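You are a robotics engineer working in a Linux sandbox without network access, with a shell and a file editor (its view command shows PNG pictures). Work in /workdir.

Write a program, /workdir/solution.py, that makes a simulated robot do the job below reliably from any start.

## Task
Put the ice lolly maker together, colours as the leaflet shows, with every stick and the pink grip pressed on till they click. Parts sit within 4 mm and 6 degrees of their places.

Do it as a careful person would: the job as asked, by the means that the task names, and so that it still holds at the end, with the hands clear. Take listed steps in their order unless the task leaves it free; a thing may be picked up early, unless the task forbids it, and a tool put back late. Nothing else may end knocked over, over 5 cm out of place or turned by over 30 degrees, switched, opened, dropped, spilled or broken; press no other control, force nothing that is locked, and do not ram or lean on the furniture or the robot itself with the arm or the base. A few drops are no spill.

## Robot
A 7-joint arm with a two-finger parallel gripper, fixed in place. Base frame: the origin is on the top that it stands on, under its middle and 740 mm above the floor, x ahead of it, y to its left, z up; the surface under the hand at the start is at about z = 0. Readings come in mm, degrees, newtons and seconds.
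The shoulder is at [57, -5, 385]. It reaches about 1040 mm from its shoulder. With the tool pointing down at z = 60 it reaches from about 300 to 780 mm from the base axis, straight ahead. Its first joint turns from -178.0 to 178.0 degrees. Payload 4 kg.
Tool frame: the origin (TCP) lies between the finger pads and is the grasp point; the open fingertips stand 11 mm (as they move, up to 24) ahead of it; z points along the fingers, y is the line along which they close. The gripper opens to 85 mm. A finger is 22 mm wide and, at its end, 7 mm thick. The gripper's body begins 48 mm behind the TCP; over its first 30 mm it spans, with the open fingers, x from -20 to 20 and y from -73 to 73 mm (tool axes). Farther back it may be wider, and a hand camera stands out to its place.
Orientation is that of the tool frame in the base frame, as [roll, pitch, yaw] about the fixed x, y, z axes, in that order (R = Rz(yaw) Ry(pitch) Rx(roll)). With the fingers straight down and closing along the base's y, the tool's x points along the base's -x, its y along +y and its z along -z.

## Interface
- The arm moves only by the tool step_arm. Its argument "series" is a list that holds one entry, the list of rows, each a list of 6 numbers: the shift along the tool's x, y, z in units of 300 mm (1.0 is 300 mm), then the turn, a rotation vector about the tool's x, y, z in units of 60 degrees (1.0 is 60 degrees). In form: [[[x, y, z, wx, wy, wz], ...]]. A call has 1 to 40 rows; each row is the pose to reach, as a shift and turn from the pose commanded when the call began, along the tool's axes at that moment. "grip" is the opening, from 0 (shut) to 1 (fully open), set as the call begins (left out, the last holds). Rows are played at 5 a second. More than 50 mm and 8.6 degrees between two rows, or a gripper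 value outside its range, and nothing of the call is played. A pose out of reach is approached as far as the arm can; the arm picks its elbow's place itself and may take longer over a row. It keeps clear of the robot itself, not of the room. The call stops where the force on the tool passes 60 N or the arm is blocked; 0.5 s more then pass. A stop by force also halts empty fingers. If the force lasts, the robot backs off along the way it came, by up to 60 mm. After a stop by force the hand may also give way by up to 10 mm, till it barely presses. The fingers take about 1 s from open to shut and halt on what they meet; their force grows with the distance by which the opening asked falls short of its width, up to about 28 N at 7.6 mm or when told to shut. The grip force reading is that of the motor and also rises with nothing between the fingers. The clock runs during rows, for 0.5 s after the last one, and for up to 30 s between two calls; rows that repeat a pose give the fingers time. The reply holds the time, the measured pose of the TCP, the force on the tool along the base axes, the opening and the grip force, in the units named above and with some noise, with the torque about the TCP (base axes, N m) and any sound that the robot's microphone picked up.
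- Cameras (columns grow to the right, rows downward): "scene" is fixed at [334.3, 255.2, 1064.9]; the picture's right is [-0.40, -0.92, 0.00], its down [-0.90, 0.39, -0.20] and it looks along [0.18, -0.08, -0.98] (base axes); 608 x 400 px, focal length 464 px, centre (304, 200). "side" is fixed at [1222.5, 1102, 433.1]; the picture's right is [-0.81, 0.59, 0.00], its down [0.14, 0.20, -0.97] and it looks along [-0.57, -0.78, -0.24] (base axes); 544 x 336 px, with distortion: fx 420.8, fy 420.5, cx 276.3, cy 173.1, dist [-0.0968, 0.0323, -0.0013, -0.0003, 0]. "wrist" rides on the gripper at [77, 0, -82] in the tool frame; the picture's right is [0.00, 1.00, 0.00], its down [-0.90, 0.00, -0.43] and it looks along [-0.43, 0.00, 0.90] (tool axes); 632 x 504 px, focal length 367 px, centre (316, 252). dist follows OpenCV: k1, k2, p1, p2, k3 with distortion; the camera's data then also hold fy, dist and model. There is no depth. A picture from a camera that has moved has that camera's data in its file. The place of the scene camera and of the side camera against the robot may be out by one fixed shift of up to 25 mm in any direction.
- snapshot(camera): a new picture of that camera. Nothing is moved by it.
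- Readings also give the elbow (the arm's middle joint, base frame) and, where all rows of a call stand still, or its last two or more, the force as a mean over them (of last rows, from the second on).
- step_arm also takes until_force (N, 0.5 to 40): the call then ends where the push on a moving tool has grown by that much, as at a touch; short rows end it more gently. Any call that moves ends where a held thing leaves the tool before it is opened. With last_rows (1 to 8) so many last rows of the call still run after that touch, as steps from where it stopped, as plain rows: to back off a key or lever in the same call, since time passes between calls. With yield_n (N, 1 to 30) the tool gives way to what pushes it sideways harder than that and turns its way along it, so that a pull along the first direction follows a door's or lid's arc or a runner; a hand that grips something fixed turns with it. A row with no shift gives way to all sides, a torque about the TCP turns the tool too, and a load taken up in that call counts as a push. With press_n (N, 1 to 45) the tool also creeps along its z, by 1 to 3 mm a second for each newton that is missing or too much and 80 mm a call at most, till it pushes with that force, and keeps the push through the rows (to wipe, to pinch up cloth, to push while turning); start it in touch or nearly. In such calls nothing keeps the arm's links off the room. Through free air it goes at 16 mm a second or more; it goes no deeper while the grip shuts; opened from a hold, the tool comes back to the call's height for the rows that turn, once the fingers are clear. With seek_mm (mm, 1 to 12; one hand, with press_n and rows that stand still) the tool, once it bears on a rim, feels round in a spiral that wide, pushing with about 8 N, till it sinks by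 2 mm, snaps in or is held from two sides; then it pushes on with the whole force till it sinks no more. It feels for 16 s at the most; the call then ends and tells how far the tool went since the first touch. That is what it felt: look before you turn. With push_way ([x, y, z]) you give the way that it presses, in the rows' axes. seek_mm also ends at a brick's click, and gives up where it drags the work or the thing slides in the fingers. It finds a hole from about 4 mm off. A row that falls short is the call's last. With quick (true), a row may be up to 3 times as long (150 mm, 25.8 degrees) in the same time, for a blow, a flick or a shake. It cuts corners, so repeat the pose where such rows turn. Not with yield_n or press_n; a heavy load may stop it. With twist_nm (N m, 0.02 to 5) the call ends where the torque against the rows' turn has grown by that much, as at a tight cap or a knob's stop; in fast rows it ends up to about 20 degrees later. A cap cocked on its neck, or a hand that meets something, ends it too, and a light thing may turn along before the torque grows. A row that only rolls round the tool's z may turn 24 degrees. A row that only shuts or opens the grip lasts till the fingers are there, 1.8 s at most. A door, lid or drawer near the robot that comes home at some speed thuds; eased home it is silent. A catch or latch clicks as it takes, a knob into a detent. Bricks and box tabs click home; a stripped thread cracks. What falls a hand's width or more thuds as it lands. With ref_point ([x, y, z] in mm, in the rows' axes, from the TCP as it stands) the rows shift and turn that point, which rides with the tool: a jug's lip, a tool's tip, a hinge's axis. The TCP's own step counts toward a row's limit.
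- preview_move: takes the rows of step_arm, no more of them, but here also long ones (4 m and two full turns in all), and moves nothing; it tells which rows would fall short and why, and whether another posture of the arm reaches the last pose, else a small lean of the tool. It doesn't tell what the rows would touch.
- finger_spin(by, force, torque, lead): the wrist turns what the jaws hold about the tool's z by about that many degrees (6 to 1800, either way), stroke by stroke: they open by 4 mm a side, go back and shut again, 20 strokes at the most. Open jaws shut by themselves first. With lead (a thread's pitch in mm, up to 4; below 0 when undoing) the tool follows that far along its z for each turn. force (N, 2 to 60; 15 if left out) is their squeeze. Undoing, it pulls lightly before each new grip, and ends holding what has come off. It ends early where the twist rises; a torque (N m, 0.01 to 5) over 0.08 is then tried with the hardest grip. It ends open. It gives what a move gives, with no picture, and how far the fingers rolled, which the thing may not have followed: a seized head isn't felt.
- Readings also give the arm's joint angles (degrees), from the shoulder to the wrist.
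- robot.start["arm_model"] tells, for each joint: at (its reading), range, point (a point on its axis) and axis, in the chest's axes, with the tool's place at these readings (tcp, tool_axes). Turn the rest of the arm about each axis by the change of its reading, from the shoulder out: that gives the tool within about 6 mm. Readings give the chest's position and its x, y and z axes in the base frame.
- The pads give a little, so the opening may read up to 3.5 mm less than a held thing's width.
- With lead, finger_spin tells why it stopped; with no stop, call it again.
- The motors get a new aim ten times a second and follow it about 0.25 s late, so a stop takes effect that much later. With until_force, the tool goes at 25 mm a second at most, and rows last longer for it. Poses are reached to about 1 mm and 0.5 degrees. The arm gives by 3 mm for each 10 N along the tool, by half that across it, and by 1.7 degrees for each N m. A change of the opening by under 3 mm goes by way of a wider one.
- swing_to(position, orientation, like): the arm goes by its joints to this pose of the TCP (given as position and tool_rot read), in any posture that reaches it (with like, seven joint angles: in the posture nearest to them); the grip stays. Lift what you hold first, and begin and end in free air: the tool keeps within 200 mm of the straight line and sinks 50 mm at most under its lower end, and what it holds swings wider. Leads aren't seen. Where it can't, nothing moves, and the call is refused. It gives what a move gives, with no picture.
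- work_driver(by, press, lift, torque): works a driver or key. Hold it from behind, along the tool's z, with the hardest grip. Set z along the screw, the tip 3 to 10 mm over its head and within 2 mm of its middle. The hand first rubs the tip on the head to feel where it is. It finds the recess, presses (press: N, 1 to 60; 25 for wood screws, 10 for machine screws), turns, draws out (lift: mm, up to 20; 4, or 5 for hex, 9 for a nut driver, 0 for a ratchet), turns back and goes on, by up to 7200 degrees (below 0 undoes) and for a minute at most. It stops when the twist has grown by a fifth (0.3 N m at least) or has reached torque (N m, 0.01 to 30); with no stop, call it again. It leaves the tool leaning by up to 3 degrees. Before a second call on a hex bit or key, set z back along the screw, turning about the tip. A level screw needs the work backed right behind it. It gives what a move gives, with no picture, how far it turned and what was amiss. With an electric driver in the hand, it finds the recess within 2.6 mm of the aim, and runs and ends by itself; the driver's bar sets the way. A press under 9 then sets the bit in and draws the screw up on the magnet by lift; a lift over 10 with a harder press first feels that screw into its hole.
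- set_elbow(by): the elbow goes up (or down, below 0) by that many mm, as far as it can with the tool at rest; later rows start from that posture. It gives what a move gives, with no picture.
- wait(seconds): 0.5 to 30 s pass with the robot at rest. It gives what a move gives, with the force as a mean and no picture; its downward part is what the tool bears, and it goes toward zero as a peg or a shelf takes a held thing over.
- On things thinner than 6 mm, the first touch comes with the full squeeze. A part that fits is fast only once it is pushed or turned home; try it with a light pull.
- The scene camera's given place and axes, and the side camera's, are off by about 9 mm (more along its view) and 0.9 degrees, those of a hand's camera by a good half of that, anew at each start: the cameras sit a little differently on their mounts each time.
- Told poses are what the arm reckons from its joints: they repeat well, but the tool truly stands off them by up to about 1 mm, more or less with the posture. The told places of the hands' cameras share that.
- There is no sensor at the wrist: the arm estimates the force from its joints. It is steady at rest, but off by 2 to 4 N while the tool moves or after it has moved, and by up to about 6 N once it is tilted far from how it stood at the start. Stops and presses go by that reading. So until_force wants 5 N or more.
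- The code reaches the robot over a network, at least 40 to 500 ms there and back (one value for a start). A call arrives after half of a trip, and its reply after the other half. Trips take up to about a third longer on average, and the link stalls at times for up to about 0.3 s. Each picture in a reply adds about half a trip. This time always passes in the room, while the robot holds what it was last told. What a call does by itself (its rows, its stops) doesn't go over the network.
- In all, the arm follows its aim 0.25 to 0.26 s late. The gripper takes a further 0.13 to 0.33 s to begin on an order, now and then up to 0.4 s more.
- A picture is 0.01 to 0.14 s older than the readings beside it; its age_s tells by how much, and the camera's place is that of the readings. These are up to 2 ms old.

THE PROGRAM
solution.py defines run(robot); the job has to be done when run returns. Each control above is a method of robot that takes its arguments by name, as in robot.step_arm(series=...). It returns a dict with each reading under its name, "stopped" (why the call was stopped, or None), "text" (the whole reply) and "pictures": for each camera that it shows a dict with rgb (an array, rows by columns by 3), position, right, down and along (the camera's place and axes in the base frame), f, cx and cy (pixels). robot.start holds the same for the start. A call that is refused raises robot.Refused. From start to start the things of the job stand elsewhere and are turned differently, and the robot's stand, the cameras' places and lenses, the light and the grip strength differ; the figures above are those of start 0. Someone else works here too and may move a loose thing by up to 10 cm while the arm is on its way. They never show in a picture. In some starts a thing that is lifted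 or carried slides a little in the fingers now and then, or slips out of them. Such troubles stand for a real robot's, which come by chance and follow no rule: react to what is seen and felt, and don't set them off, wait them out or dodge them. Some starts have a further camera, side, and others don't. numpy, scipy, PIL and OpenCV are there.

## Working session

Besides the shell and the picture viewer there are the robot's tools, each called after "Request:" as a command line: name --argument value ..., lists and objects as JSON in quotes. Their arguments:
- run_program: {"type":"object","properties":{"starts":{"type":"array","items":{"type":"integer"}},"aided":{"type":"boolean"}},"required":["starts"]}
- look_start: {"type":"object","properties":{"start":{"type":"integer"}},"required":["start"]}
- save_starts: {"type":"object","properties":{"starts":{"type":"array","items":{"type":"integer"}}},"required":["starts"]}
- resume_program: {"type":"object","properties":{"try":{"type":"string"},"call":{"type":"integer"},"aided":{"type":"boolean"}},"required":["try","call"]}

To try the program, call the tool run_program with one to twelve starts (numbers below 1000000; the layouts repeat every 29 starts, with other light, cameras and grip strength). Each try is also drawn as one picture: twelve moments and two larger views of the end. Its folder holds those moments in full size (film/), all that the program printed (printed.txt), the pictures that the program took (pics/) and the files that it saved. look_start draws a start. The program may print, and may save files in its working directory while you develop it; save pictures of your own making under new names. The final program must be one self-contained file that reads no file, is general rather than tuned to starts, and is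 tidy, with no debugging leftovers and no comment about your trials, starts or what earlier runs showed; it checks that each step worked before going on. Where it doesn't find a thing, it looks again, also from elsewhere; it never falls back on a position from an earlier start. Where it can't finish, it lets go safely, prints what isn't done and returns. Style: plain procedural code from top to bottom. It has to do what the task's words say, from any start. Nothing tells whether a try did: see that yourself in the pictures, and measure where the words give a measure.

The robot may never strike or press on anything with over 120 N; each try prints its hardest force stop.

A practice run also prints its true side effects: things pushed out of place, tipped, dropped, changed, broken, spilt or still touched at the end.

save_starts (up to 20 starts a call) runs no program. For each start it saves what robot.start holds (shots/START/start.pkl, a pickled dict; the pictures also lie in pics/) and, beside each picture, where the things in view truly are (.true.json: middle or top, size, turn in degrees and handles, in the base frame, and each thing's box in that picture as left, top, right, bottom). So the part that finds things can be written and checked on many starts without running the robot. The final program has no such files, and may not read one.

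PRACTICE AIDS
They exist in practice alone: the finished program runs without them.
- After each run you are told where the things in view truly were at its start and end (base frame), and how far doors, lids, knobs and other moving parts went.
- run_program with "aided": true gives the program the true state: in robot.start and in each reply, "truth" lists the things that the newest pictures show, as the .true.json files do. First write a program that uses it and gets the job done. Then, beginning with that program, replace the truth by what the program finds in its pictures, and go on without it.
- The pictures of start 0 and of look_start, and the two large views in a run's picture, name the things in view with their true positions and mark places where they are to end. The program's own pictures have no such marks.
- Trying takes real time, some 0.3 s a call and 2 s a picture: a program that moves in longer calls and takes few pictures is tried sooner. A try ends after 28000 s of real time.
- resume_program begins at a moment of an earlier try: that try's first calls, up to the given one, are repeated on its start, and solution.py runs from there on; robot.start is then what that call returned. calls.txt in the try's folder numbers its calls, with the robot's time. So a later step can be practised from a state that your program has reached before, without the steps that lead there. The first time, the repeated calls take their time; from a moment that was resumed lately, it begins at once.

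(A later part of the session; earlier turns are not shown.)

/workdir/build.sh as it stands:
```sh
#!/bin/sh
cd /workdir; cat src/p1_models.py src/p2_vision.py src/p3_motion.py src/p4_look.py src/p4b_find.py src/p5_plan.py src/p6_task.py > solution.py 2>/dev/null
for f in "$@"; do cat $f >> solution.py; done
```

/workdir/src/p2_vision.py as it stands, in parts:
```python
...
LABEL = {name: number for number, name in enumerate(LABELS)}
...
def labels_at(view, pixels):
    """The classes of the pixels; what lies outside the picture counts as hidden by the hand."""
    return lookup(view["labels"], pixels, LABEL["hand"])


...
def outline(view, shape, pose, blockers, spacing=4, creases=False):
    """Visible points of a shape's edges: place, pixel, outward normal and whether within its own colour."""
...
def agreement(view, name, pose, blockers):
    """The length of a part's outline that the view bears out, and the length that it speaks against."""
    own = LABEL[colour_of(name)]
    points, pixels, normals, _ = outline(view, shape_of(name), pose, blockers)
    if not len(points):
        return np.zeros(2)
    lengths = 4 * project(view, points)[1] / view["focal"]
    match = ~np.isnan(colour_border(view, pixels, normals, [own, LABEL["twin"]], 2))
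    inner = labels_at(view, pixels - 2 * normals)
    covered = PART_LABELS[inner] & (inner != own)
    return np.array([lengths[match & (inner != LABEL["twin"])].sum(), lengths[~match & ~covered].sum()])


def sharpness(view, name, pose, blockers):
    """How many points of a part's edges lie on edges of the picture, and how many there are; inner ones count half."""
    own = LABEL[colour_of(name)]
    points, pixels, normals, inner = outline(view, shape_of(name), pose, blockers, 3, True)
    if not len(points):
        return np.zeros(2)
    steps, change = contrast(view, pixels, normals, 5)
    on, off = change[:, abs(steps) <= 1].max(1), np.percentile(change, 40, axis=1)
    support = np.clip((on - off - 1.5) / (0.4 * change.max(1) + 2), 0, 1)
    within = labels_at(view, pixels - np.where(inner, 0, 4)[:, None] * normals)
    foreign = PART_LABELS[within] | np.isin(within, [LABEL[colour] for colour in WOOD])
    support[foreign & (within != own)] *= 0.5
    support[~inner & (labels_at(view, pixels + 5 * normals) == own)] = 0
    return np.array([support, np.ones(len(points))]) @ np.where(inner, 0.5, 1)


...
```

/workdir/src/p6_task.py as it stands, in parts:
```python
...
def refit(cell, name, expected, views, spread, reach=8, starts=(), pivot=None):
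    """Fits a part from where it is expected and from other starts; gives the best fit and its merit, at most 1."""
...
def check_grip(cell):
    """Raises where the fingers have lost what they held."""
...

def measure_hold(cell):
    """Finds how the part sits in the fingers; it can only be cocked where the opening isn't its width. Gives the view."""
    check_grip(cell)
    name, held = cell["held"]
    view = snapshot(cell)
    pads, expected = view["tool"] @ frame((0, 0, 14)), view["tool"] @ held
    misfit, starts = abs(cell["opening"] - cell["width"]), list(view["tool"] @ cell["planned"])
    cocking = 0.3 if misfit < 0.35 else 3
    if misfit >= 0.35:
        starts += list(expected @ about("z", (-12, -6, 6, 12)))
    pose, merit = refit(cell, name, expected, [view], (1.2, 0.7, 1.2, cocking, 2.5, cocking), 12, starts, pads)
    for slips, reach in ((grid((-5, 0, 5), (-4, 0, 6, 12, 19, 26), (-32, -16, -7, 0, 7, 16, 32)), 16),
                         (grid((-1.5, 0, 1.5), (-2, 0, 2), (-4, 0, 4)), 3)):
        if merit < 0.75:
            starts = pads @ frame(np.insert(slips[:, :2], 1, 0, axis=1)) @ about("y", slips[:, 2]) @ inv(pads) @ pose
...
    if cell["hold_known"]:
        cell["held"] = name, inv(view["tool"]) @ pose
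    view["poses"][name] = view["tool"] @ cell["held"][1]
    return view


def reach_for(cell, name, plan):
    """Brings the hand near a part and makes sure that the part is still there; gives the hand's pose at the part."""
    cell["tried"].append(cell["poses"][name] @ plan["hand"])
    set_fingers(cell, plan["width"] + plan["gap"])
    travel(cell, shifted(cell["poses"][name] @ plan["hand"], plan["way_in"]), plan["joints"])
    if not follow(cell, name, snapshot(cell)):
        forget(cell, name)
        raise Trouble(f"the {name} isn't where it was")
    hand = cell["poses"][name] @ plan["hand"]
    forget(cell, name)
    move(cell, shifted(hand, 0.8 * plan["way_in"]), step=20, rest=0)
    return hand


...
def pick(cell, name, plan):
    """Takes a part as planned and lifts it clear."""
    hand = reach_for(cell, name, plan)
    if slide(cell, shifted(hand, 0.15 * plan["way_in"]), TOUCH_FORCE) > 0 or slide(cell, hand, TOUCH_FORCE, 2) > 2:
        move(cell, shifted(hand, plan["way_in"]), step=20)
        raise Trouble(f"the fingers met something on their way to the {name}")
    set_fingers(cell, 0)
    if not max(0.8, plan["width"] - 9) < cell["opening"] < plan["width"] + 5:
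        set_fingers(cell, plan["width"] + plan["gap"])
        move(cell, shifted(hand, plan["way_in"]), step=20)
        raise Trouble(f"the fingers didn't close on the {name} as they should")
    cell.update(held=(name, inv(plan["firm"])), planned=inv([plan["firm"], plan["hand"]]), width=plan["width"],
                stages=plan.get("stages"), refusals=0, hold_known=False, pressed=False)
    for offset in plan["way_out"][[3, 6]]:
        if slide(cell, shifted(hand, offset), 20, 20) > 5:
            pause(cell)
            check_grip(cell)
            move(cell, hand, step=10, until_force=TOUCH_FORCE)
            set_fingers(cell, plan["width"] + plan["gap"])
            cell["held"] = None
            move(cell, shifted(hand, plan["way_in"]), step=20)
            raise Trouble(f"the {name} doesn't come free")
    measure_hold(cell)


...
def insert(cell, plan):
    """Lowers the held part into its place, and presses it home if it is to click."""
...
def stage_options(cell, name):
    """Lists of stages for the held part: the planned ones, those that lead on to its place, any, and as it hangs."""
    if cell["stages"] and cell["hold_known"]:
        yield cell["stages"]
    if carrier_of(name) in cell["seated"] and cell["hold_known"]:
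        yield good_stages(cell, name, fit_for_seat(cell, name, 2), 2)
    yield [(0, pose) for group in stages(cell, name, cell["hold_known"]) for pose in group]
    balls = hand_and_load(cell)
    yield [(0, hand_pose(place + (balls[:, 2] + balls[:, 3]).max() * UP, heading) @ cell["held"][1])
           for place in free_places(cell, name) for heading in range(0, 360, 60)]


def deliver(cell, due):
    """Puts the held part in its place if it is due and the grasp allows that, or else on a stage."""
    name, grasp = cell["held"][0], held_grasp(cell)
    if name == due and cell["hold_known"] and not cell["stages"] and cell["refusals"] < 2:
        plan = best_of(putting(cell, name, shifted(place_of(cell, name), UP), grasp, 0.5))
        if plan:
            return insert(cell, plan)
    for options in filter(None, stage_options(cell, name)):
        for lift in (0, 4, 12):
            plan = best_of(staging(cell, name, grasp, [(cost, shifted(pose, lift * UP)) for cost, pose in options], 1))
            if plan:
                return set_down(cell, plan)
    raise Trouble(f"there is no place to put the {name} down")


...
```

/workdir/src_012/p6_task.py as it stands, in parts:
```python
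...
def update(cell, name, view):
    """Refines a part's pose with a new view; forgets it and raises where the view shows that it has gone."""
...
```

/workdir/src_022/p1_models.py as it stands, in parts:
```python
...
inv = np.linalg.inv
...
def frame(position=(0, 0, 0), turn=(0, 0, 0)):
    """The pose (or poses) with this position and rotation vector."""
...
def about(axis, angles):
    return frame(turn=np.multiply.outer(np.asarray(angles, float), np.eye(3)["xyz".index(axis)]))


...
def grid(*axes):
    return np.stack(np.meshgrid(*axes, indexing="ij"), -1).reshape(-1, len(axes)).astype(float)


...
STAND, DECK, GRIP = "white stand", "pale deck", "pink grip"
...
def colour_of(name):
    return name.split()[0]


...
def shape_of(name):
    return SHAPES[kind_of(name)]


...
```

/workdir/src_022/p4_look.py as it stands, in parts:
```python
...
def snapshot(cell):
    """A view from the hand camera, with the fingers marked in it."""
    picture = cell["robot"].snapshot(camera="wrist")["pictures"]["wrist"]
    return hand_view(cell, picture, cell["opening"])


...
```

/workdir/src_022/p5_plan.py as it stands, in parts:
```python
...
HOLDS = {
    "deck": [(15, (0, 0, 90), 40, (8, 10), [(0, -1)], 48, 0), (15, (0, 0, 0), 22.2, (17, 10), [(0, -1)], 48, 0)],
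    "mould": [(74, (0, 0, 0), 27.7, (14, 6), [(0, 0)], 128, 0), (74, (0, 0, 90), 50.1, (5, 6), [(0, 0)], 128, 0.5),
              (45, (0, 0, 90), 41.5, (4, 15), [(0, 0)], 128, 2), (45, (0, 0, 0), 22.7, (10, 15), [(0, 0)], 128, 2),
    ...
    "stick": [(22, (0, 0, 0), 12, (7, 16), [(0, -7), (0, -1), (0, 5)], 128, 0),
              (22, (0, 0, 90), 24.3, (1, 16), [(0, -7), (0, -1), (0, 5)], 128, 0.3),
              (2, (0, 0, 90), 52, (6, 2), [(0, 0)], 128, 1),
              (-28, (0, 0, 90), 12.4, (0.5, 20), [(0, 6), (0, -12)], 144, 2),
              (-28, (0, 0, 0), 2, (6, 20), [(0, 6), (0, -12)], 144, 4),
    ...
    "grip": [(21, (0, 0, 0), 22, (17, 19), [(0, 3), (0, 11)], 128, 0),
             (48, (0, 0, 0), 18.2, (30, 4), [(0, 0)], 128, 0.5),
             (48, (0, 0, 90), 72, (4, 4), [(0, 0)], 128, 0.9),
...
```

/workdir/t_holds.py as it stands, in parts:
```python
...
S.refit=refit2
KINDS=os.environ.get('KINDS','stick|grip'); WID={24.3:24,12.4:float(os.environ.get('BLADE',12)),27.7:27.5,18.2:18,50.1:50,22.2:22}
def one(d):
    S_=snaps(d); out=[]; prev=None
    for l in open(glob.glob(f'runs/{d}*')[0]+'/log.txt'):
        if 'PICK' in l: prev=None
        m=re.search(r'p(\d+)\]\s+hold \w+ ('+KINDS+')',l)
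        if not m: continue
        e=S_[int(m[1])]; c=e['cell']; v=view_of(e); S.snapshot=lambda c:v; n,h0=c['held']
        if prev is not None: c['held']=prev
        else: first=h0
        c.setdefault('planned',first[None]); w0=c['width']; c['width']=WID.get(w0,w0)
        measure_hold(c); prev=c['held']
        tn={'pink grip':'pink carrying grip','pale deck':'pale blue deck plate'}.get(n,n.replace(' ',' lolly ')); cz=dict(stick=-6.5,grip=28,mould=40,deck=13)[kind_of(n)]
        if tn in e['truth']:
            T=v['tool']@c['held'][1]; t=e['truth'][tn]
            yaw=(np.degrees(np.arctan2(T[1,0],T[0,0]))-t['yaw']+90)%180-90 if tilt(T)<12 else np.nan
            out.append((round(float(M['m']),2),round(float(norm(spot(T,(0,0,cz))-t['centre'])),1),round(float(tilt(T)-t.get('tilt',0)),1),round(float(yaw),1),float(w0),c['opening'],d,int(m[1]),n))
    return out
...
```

View /workdir/v/a.png

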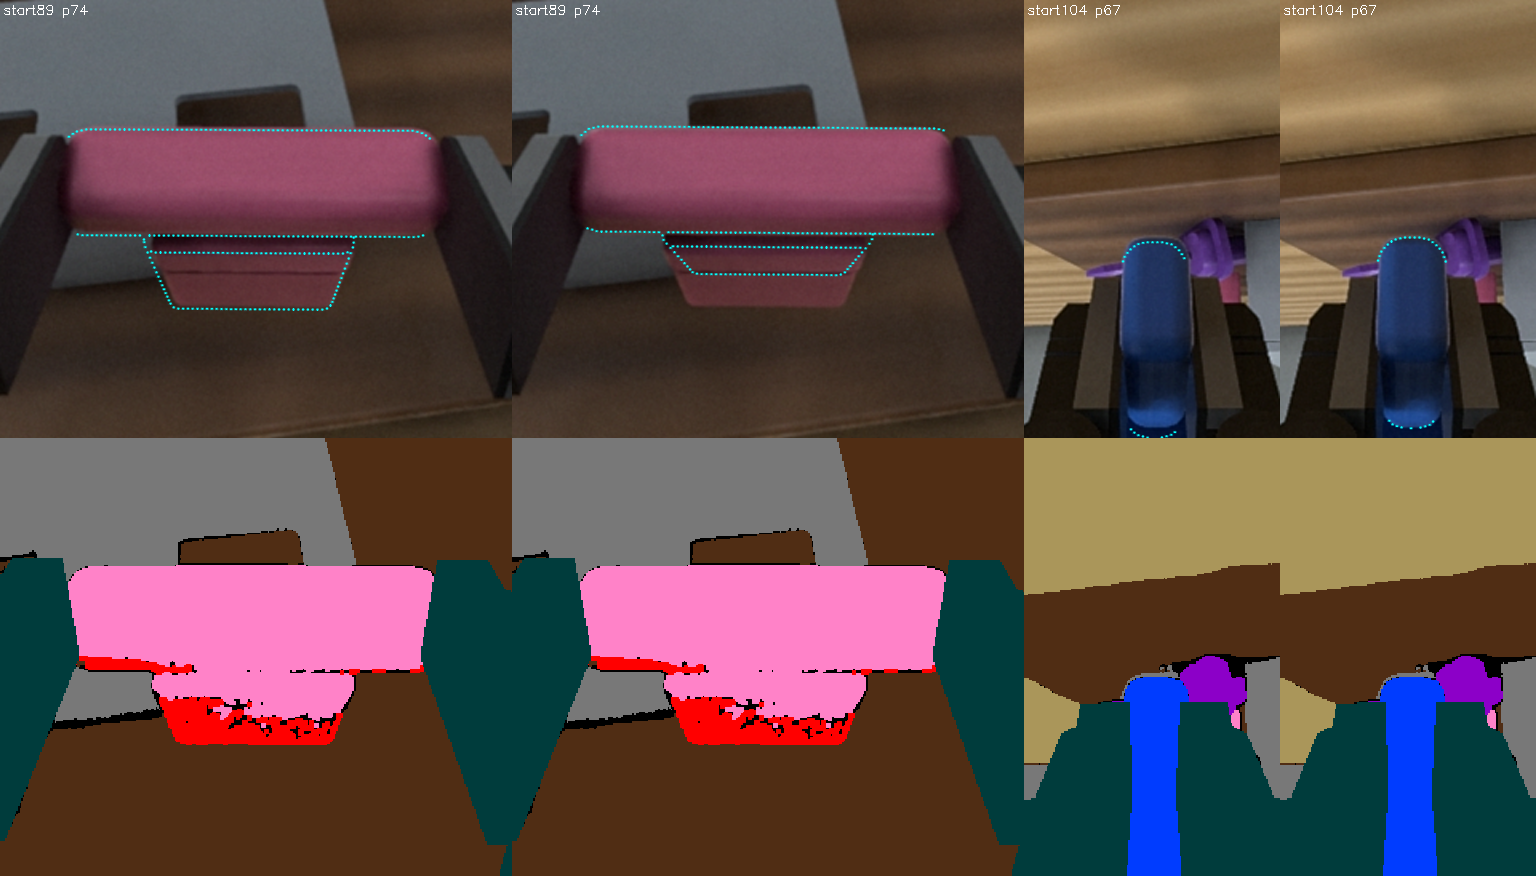

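```bash
cd /workdir && export OMP_NUM_THREADS=1 OPENBLAS_NUM_THREADS=1 && python3 - <<'E'
def sub(p,a,b):
    s=open(p).read(); assert s.count(a)==1,(p,a,s.count(a)); open(p,'w').write(s.replace(a,b))
p='src/p2_vision.py'
sub(p,'''    own = LABEL[colour_of(name)]
    points, pixels, normals, inner = outline(view, shape_of(name), pose, blockers, 3, True)
''','''    own = [LABEL[colour_of(name)]] + [LABEL["red"]] * (name == GRIP)  # pink looks red in the light from the wood
    points, pixels, normals, inner = outline(view, shape_of(name), pose, blockers, 3, True)
''')
sub(p,"support[foreign & (within != own)] *= 0.5","support[foreign & ~np.isin(within, own)] *= 0.5")
sub(p,"support[~inner & (labels_at(view, pixels + 5 * normals) == own)] = 0","support[~inner & np.isin(labels_at(view, pixels + 5 * normals), own)] = 0")
p='src/p5_plan.py'
sub(p,"(15, (0, 0, 0), 22.2,","(15, (0, 0, 0), 22,")
sub(p,"(74, (0, 0, 0), 27.7,","(74, (0, 0, 0), 27.6,")
sub(p,"(0, 0, 90), 50.1,","(0, 0, 90), 50,")
sub(p,"(0, 0, 90), 24.3,","(0, 0, 90), 24,")
sub(p,"(0, 0, 90), 12.4,","(0, 0, 90), 12,")
sub(p,"(0, 0, 0), 18.2,","(0, 0, 0), 18,")
E
sed -i 's/27.7:27.5/27.7:27.6/' t_holds.py; ./build.sh;  BLADE=13 python3 t_holds.py 019 021 022 2>&1 | grep -v "Warn\|nanq"; KINDS='mould|deck' python3 t_holds.py 021 022 2>&1 | grep -v "Warn\|nanq"
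```

```text
 583 merit [0.65 0.74 0.77 0.87]
  w 12.0 159 pos [1.1 1.8 2.2] tilt [0.4 0.9 1.8] yaw [0.2 0.5 0.9]
  w 12.4 109 pos [1.1 2.1 3.2] tilt [0.4 1.7 3.9] yaw [nan nan nan]
  w 22.0 45 pos [ 0.9  1.7 22.7] tilt [ 0.3  0.9 72.2] yaw [0.2 0.5 1.5]
  w 24.3 212 pos [1.  1.9 2.4] tilt [0.3 0.8 1.1] yaw [0.2 1.  2.7]
0.11 32.6 -105.3 1.9 22.0 22.0 021_start36 102 pink grip
0.13 15.1 -18.5 nan 12.4 3.1 022_start95 59 green stick
0.16 32.2 -104.7 2.2 22.0 22.0 021_start36 101 pink grip
0.22 14.3 -17.6 nan 12.4 3.1 022_start95 58 green stick
0.72 1.5 0.2 -2.5 12.0 11.9 022_start88 59 yellow stick
0.77 0.7 -0.5 -2.5 12.0 11.9 021_start41 134 blue stick
0.78 4.7 -1.9 nan 12.4 12.0 022_start89 66 purple stick
0.86 0.9 -0.9 -3.1 24.3 24.5 021_start79 90 yellow stick
0.88 0.7 -0.0 -3.4 24.3 24.5 021_start79 93 yellow stick
0.89 4.5 -4.9 -0.0 12.0 12.2 022_start104 68 blue stick
0.9 4.8 -4.7 nan 12.0 12.2 022_start104 67 blue stick
0.91 1.1 -0.8 -2.9 24.3 24.5 021_start79 96 yellow stick
0.94 0.4 0.3 3.3 24.3 23.9 021_start76 52 red stick
 281 merit [0.75 0.78 0.8  0.88]
  w 27.7 153 pos [1.1 1.9 2.3] tilt [0.4 0.8 0.9] yaw [0.2 0.4 0.5]
  w 40.0 32 pos [1.  1.4 1.7] tilt [0.2 0.2 0.3] yaw [0.1 0.3 0.3]
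  w 50.1 91 pos [1.1 1.8 2.3] tilt [0.5 0.8 0.9] yaw [0.2 0.5 0.7]
```

```bash
cd /workdir && export OMP_NUM_THREADS=1 OPENBLAS_NUM_THREADS=1 && grep -n "\['stages'\]\|\['width'\]\|\"stages\"\]\|cell\[\"width\"\]" src/*.py drop.py fake.py perturb.py | cut -c1-160; python3 - <<'E'
def sub(p,a,b):
    s=open(p).read(); assert s.count(a)==1,(p,a,s.count(a)); open(p,'w').write(s.replace(a,b))
p='src/p6_task.py'
s=open(p).read(); a=s.index("def measure_hold"); b=s.index("def reach_for")
s=s[:a]+'''def measure_hold(cell):
    """Finds how the part sits in the fingers; gives the view.

    A part may slide and swivel between the pads. It can't be cocked while they lie flat on broad faces.
    """
    check_grip(cell)
    (name, held), grasp = cell["held"], cell["grasp"]
    view = snapshot(cell)
    pads, expected = view["tool"] @ frame((0, 0, 14)), view["tool"] @ held
    misfit, starts = abs(cell["opening"] - grasp["width"]), list(view["tool"] @ inv([grasp["firm"], grasp["hand"]]))
    cocking = 0.3
    if misfit > 0.35 or not grasp["seats"]:
        cocking, starts = 3, starts + list(expected @ about("z", (-12, -6, 6, 12)))
    pose, merit = refit(cell, name, expected, [view], (1.2, 0.7, 1.2, cocking, 2.5, cocking), 12, starts, pads)
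    for slips, reach in ((grid((-5, 0, 5), (-4, 0, 6, 12, 19, 26), (-32, -16, -7, 0, 7, 16, 32)), 16),
                         (grid((-1.5, 0, 1.5), (-2, 0, 2), (-4, 0, 4)), 3)):
        if merit < 0.75:
            starts = pads @ frame(np.insert(slips[:, :2], 1, 0, axis=1)) @ about("y", slips[:, 2]) @ inv(pads) @ pose
            pose, merit = refit(cell, name, expected, [view], (2.5, 0.7, 2.5, cocking, 4, cocking), reach, starts, pads)
    cell["hold_known"] = merit > (0.45 if misfit < 3 else 0.7)
    if cell["hold_known"]:
        cell["held"] = name, inv(view["tool"]) @ pose
    view["poses"][name] = view["tool"] @ cell["held"][1]
    return view


'''+s[b:]
open(p,'w').write(s)
sub(p,'''    cell.update(held=(name, inv(plan["firm"])), planned=inv([plan["firm"], plan["hand"]]), width=plan["width"],
                stages=plan.get("stages"), refusals=0, hold_known=False, pressed=False)''','''    cell.update(held=(name, inv(plan["firm"])), grasp=plan, refusals=0, hold_known=False, pressed=False)''')
sub(p,'''    if cell["stages"] and cell["hold_known"]:
        yield cell["stages"]''','''    if "stages" in cell["grasp"] and cell["hold_known"]:
        yield cell["grasp"]["stages"]''')
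sub(p,'''and not cell["stages"] and''','''and "stages" not in cell["grasp"] and''')
s=open('t_holds.py').read()
s=s.replace("c.setdefault('planned',first[None]); w0=c['width']; c['width']=WID.get(w0,w0)","w0=c['width'] if 'width' in c else c['grasp']['width']; c.setdefault('grasp',dict(width=WID.get(w0,w0),firm=inv(first),hand=inv(first),seats=w0 not in(12.4,10,52,2)))")
open('t_holds.py','w').write(s)
E
./build.sh; python3 unused.py | grep -v "shadows"; awk 'length>120 {print FILENAME":"FNR}' src/*.py; cat drop.py fake.py | head -70; timeout 200 python3 t_holds.py 022_start89 022_start88 2>&1 | grep -v "Warn\|nanq"
```

```text
src/p6_task.py:215:    misfit, starts = abs(cell["opening"] - cell["width"]), list(view["tool"] @ cell["planned"])
src/p6_task.py:391:    if cell["stages"] and cell["hold_known"]:
src/p6_task.py:392:        yield cell["stages"]
src/p6_task.py:404:    if name == due and cell["hold_known"] and not cell["stages"] and cell["refusals"] < 2:
unused top ['run']


# ---- development only: lets parts fall on their way, to practise the recovery
_R = dict(rng=None, done=set(), drags=0)
_bring = bring_above
def bring_above(cell, plan):
    name = cell['held'][0]
    if _R['rng'] is None: _R['rng'] = np.random.default_rng(int(abs(cell['board'][0, 3]) * 1000))
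    rng = _R['rng']
    if name not in _R['done'] and name != DECK:
        _R['done'].add(name)
        if rng.random() < 0.55:
            goal = plan['goal'] @ inv(cell['held'][1])
            for _ in range(8):
                share = rng.uniform(0.15, 0.85)
                pose = (goal if share > 0.5 else cell['aim']).copy()
                pose[:3, 3] = share * goal[:3, 3] + (1 - share) * cell['aim'][:3, 3] + np.r_[rng.normal(0, 30, 2), 0]
                if tool_room(cell, pose, obstacles(cell)) < 12: continue
                joints, cost = choose_postures(pose[None, None], cell['joints'])
                if np.isfinite(cost[0]):
                    travel(cell, pose, joints[0, 0])
                    _say(' DROP', name, np.round(spot(inv(cell['board']), pose[:3, 3])).tolist())
                    set_fingers(cell, cell['opening'] + 25); pause(cell); set_fingers(cell, 0); check_grip(cell)
                    break
    return _bring(cell, plan)
_pp = plan_pick
def plan_pick(cell, name):
    if _R['drags'] < 3 and tilt(cell['poses'][name]) > 60 and name in _R['done'] and ('d', name) not in _R['done']:
        _R['done'].add(('d', name)); _R['drags'] += 1
        return None
    return _pp(cell, name)


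# ---- development only: leaves two parts unpressed, and puts the belief of the board's place off once
_F = set()
_pd = press_down
def press_down(cell, hand):
    name = cell['held'][0]
    if name in ('orange stick', 'blue stick', 'pink grip') and name not in _F:
        _F.add(name); _say(' FAKE no press', name, cell['clicked']); return
    return _pd(cell, hand)
_ins = insert
def insert(cell, plan):
    if cell['held'][0] in ('blue mould', 'yellow stick') and ('r', cell['held'][0]) not in _F:
        _F.add(('r', cell['held'][0])); _say(' FAKE board off')
        change = cell['board'] @ frame((7, -6, 0), (0, 0, 1.0)) @ inv(cell['board'])
        cell['board'] = change @ cell['board']; cell['views'][DECK] = []
        for n in cell['poses']: cell['poses'][n] = change @ cell['poses'][n]
    return _ins(cell, plan)
 50 merit [0.72 0.74 0.78 0.87]
0.72 1.5 0.2 -2.5 12.0 11.9 022_start88 59 yellow stick
0.78 4.7 -1.9 nan 12.4 12.0 022_start89 66 purple stick
```

```bash
cd /workdir && ./build.sh dbg.py
```

```text
(no output)
```

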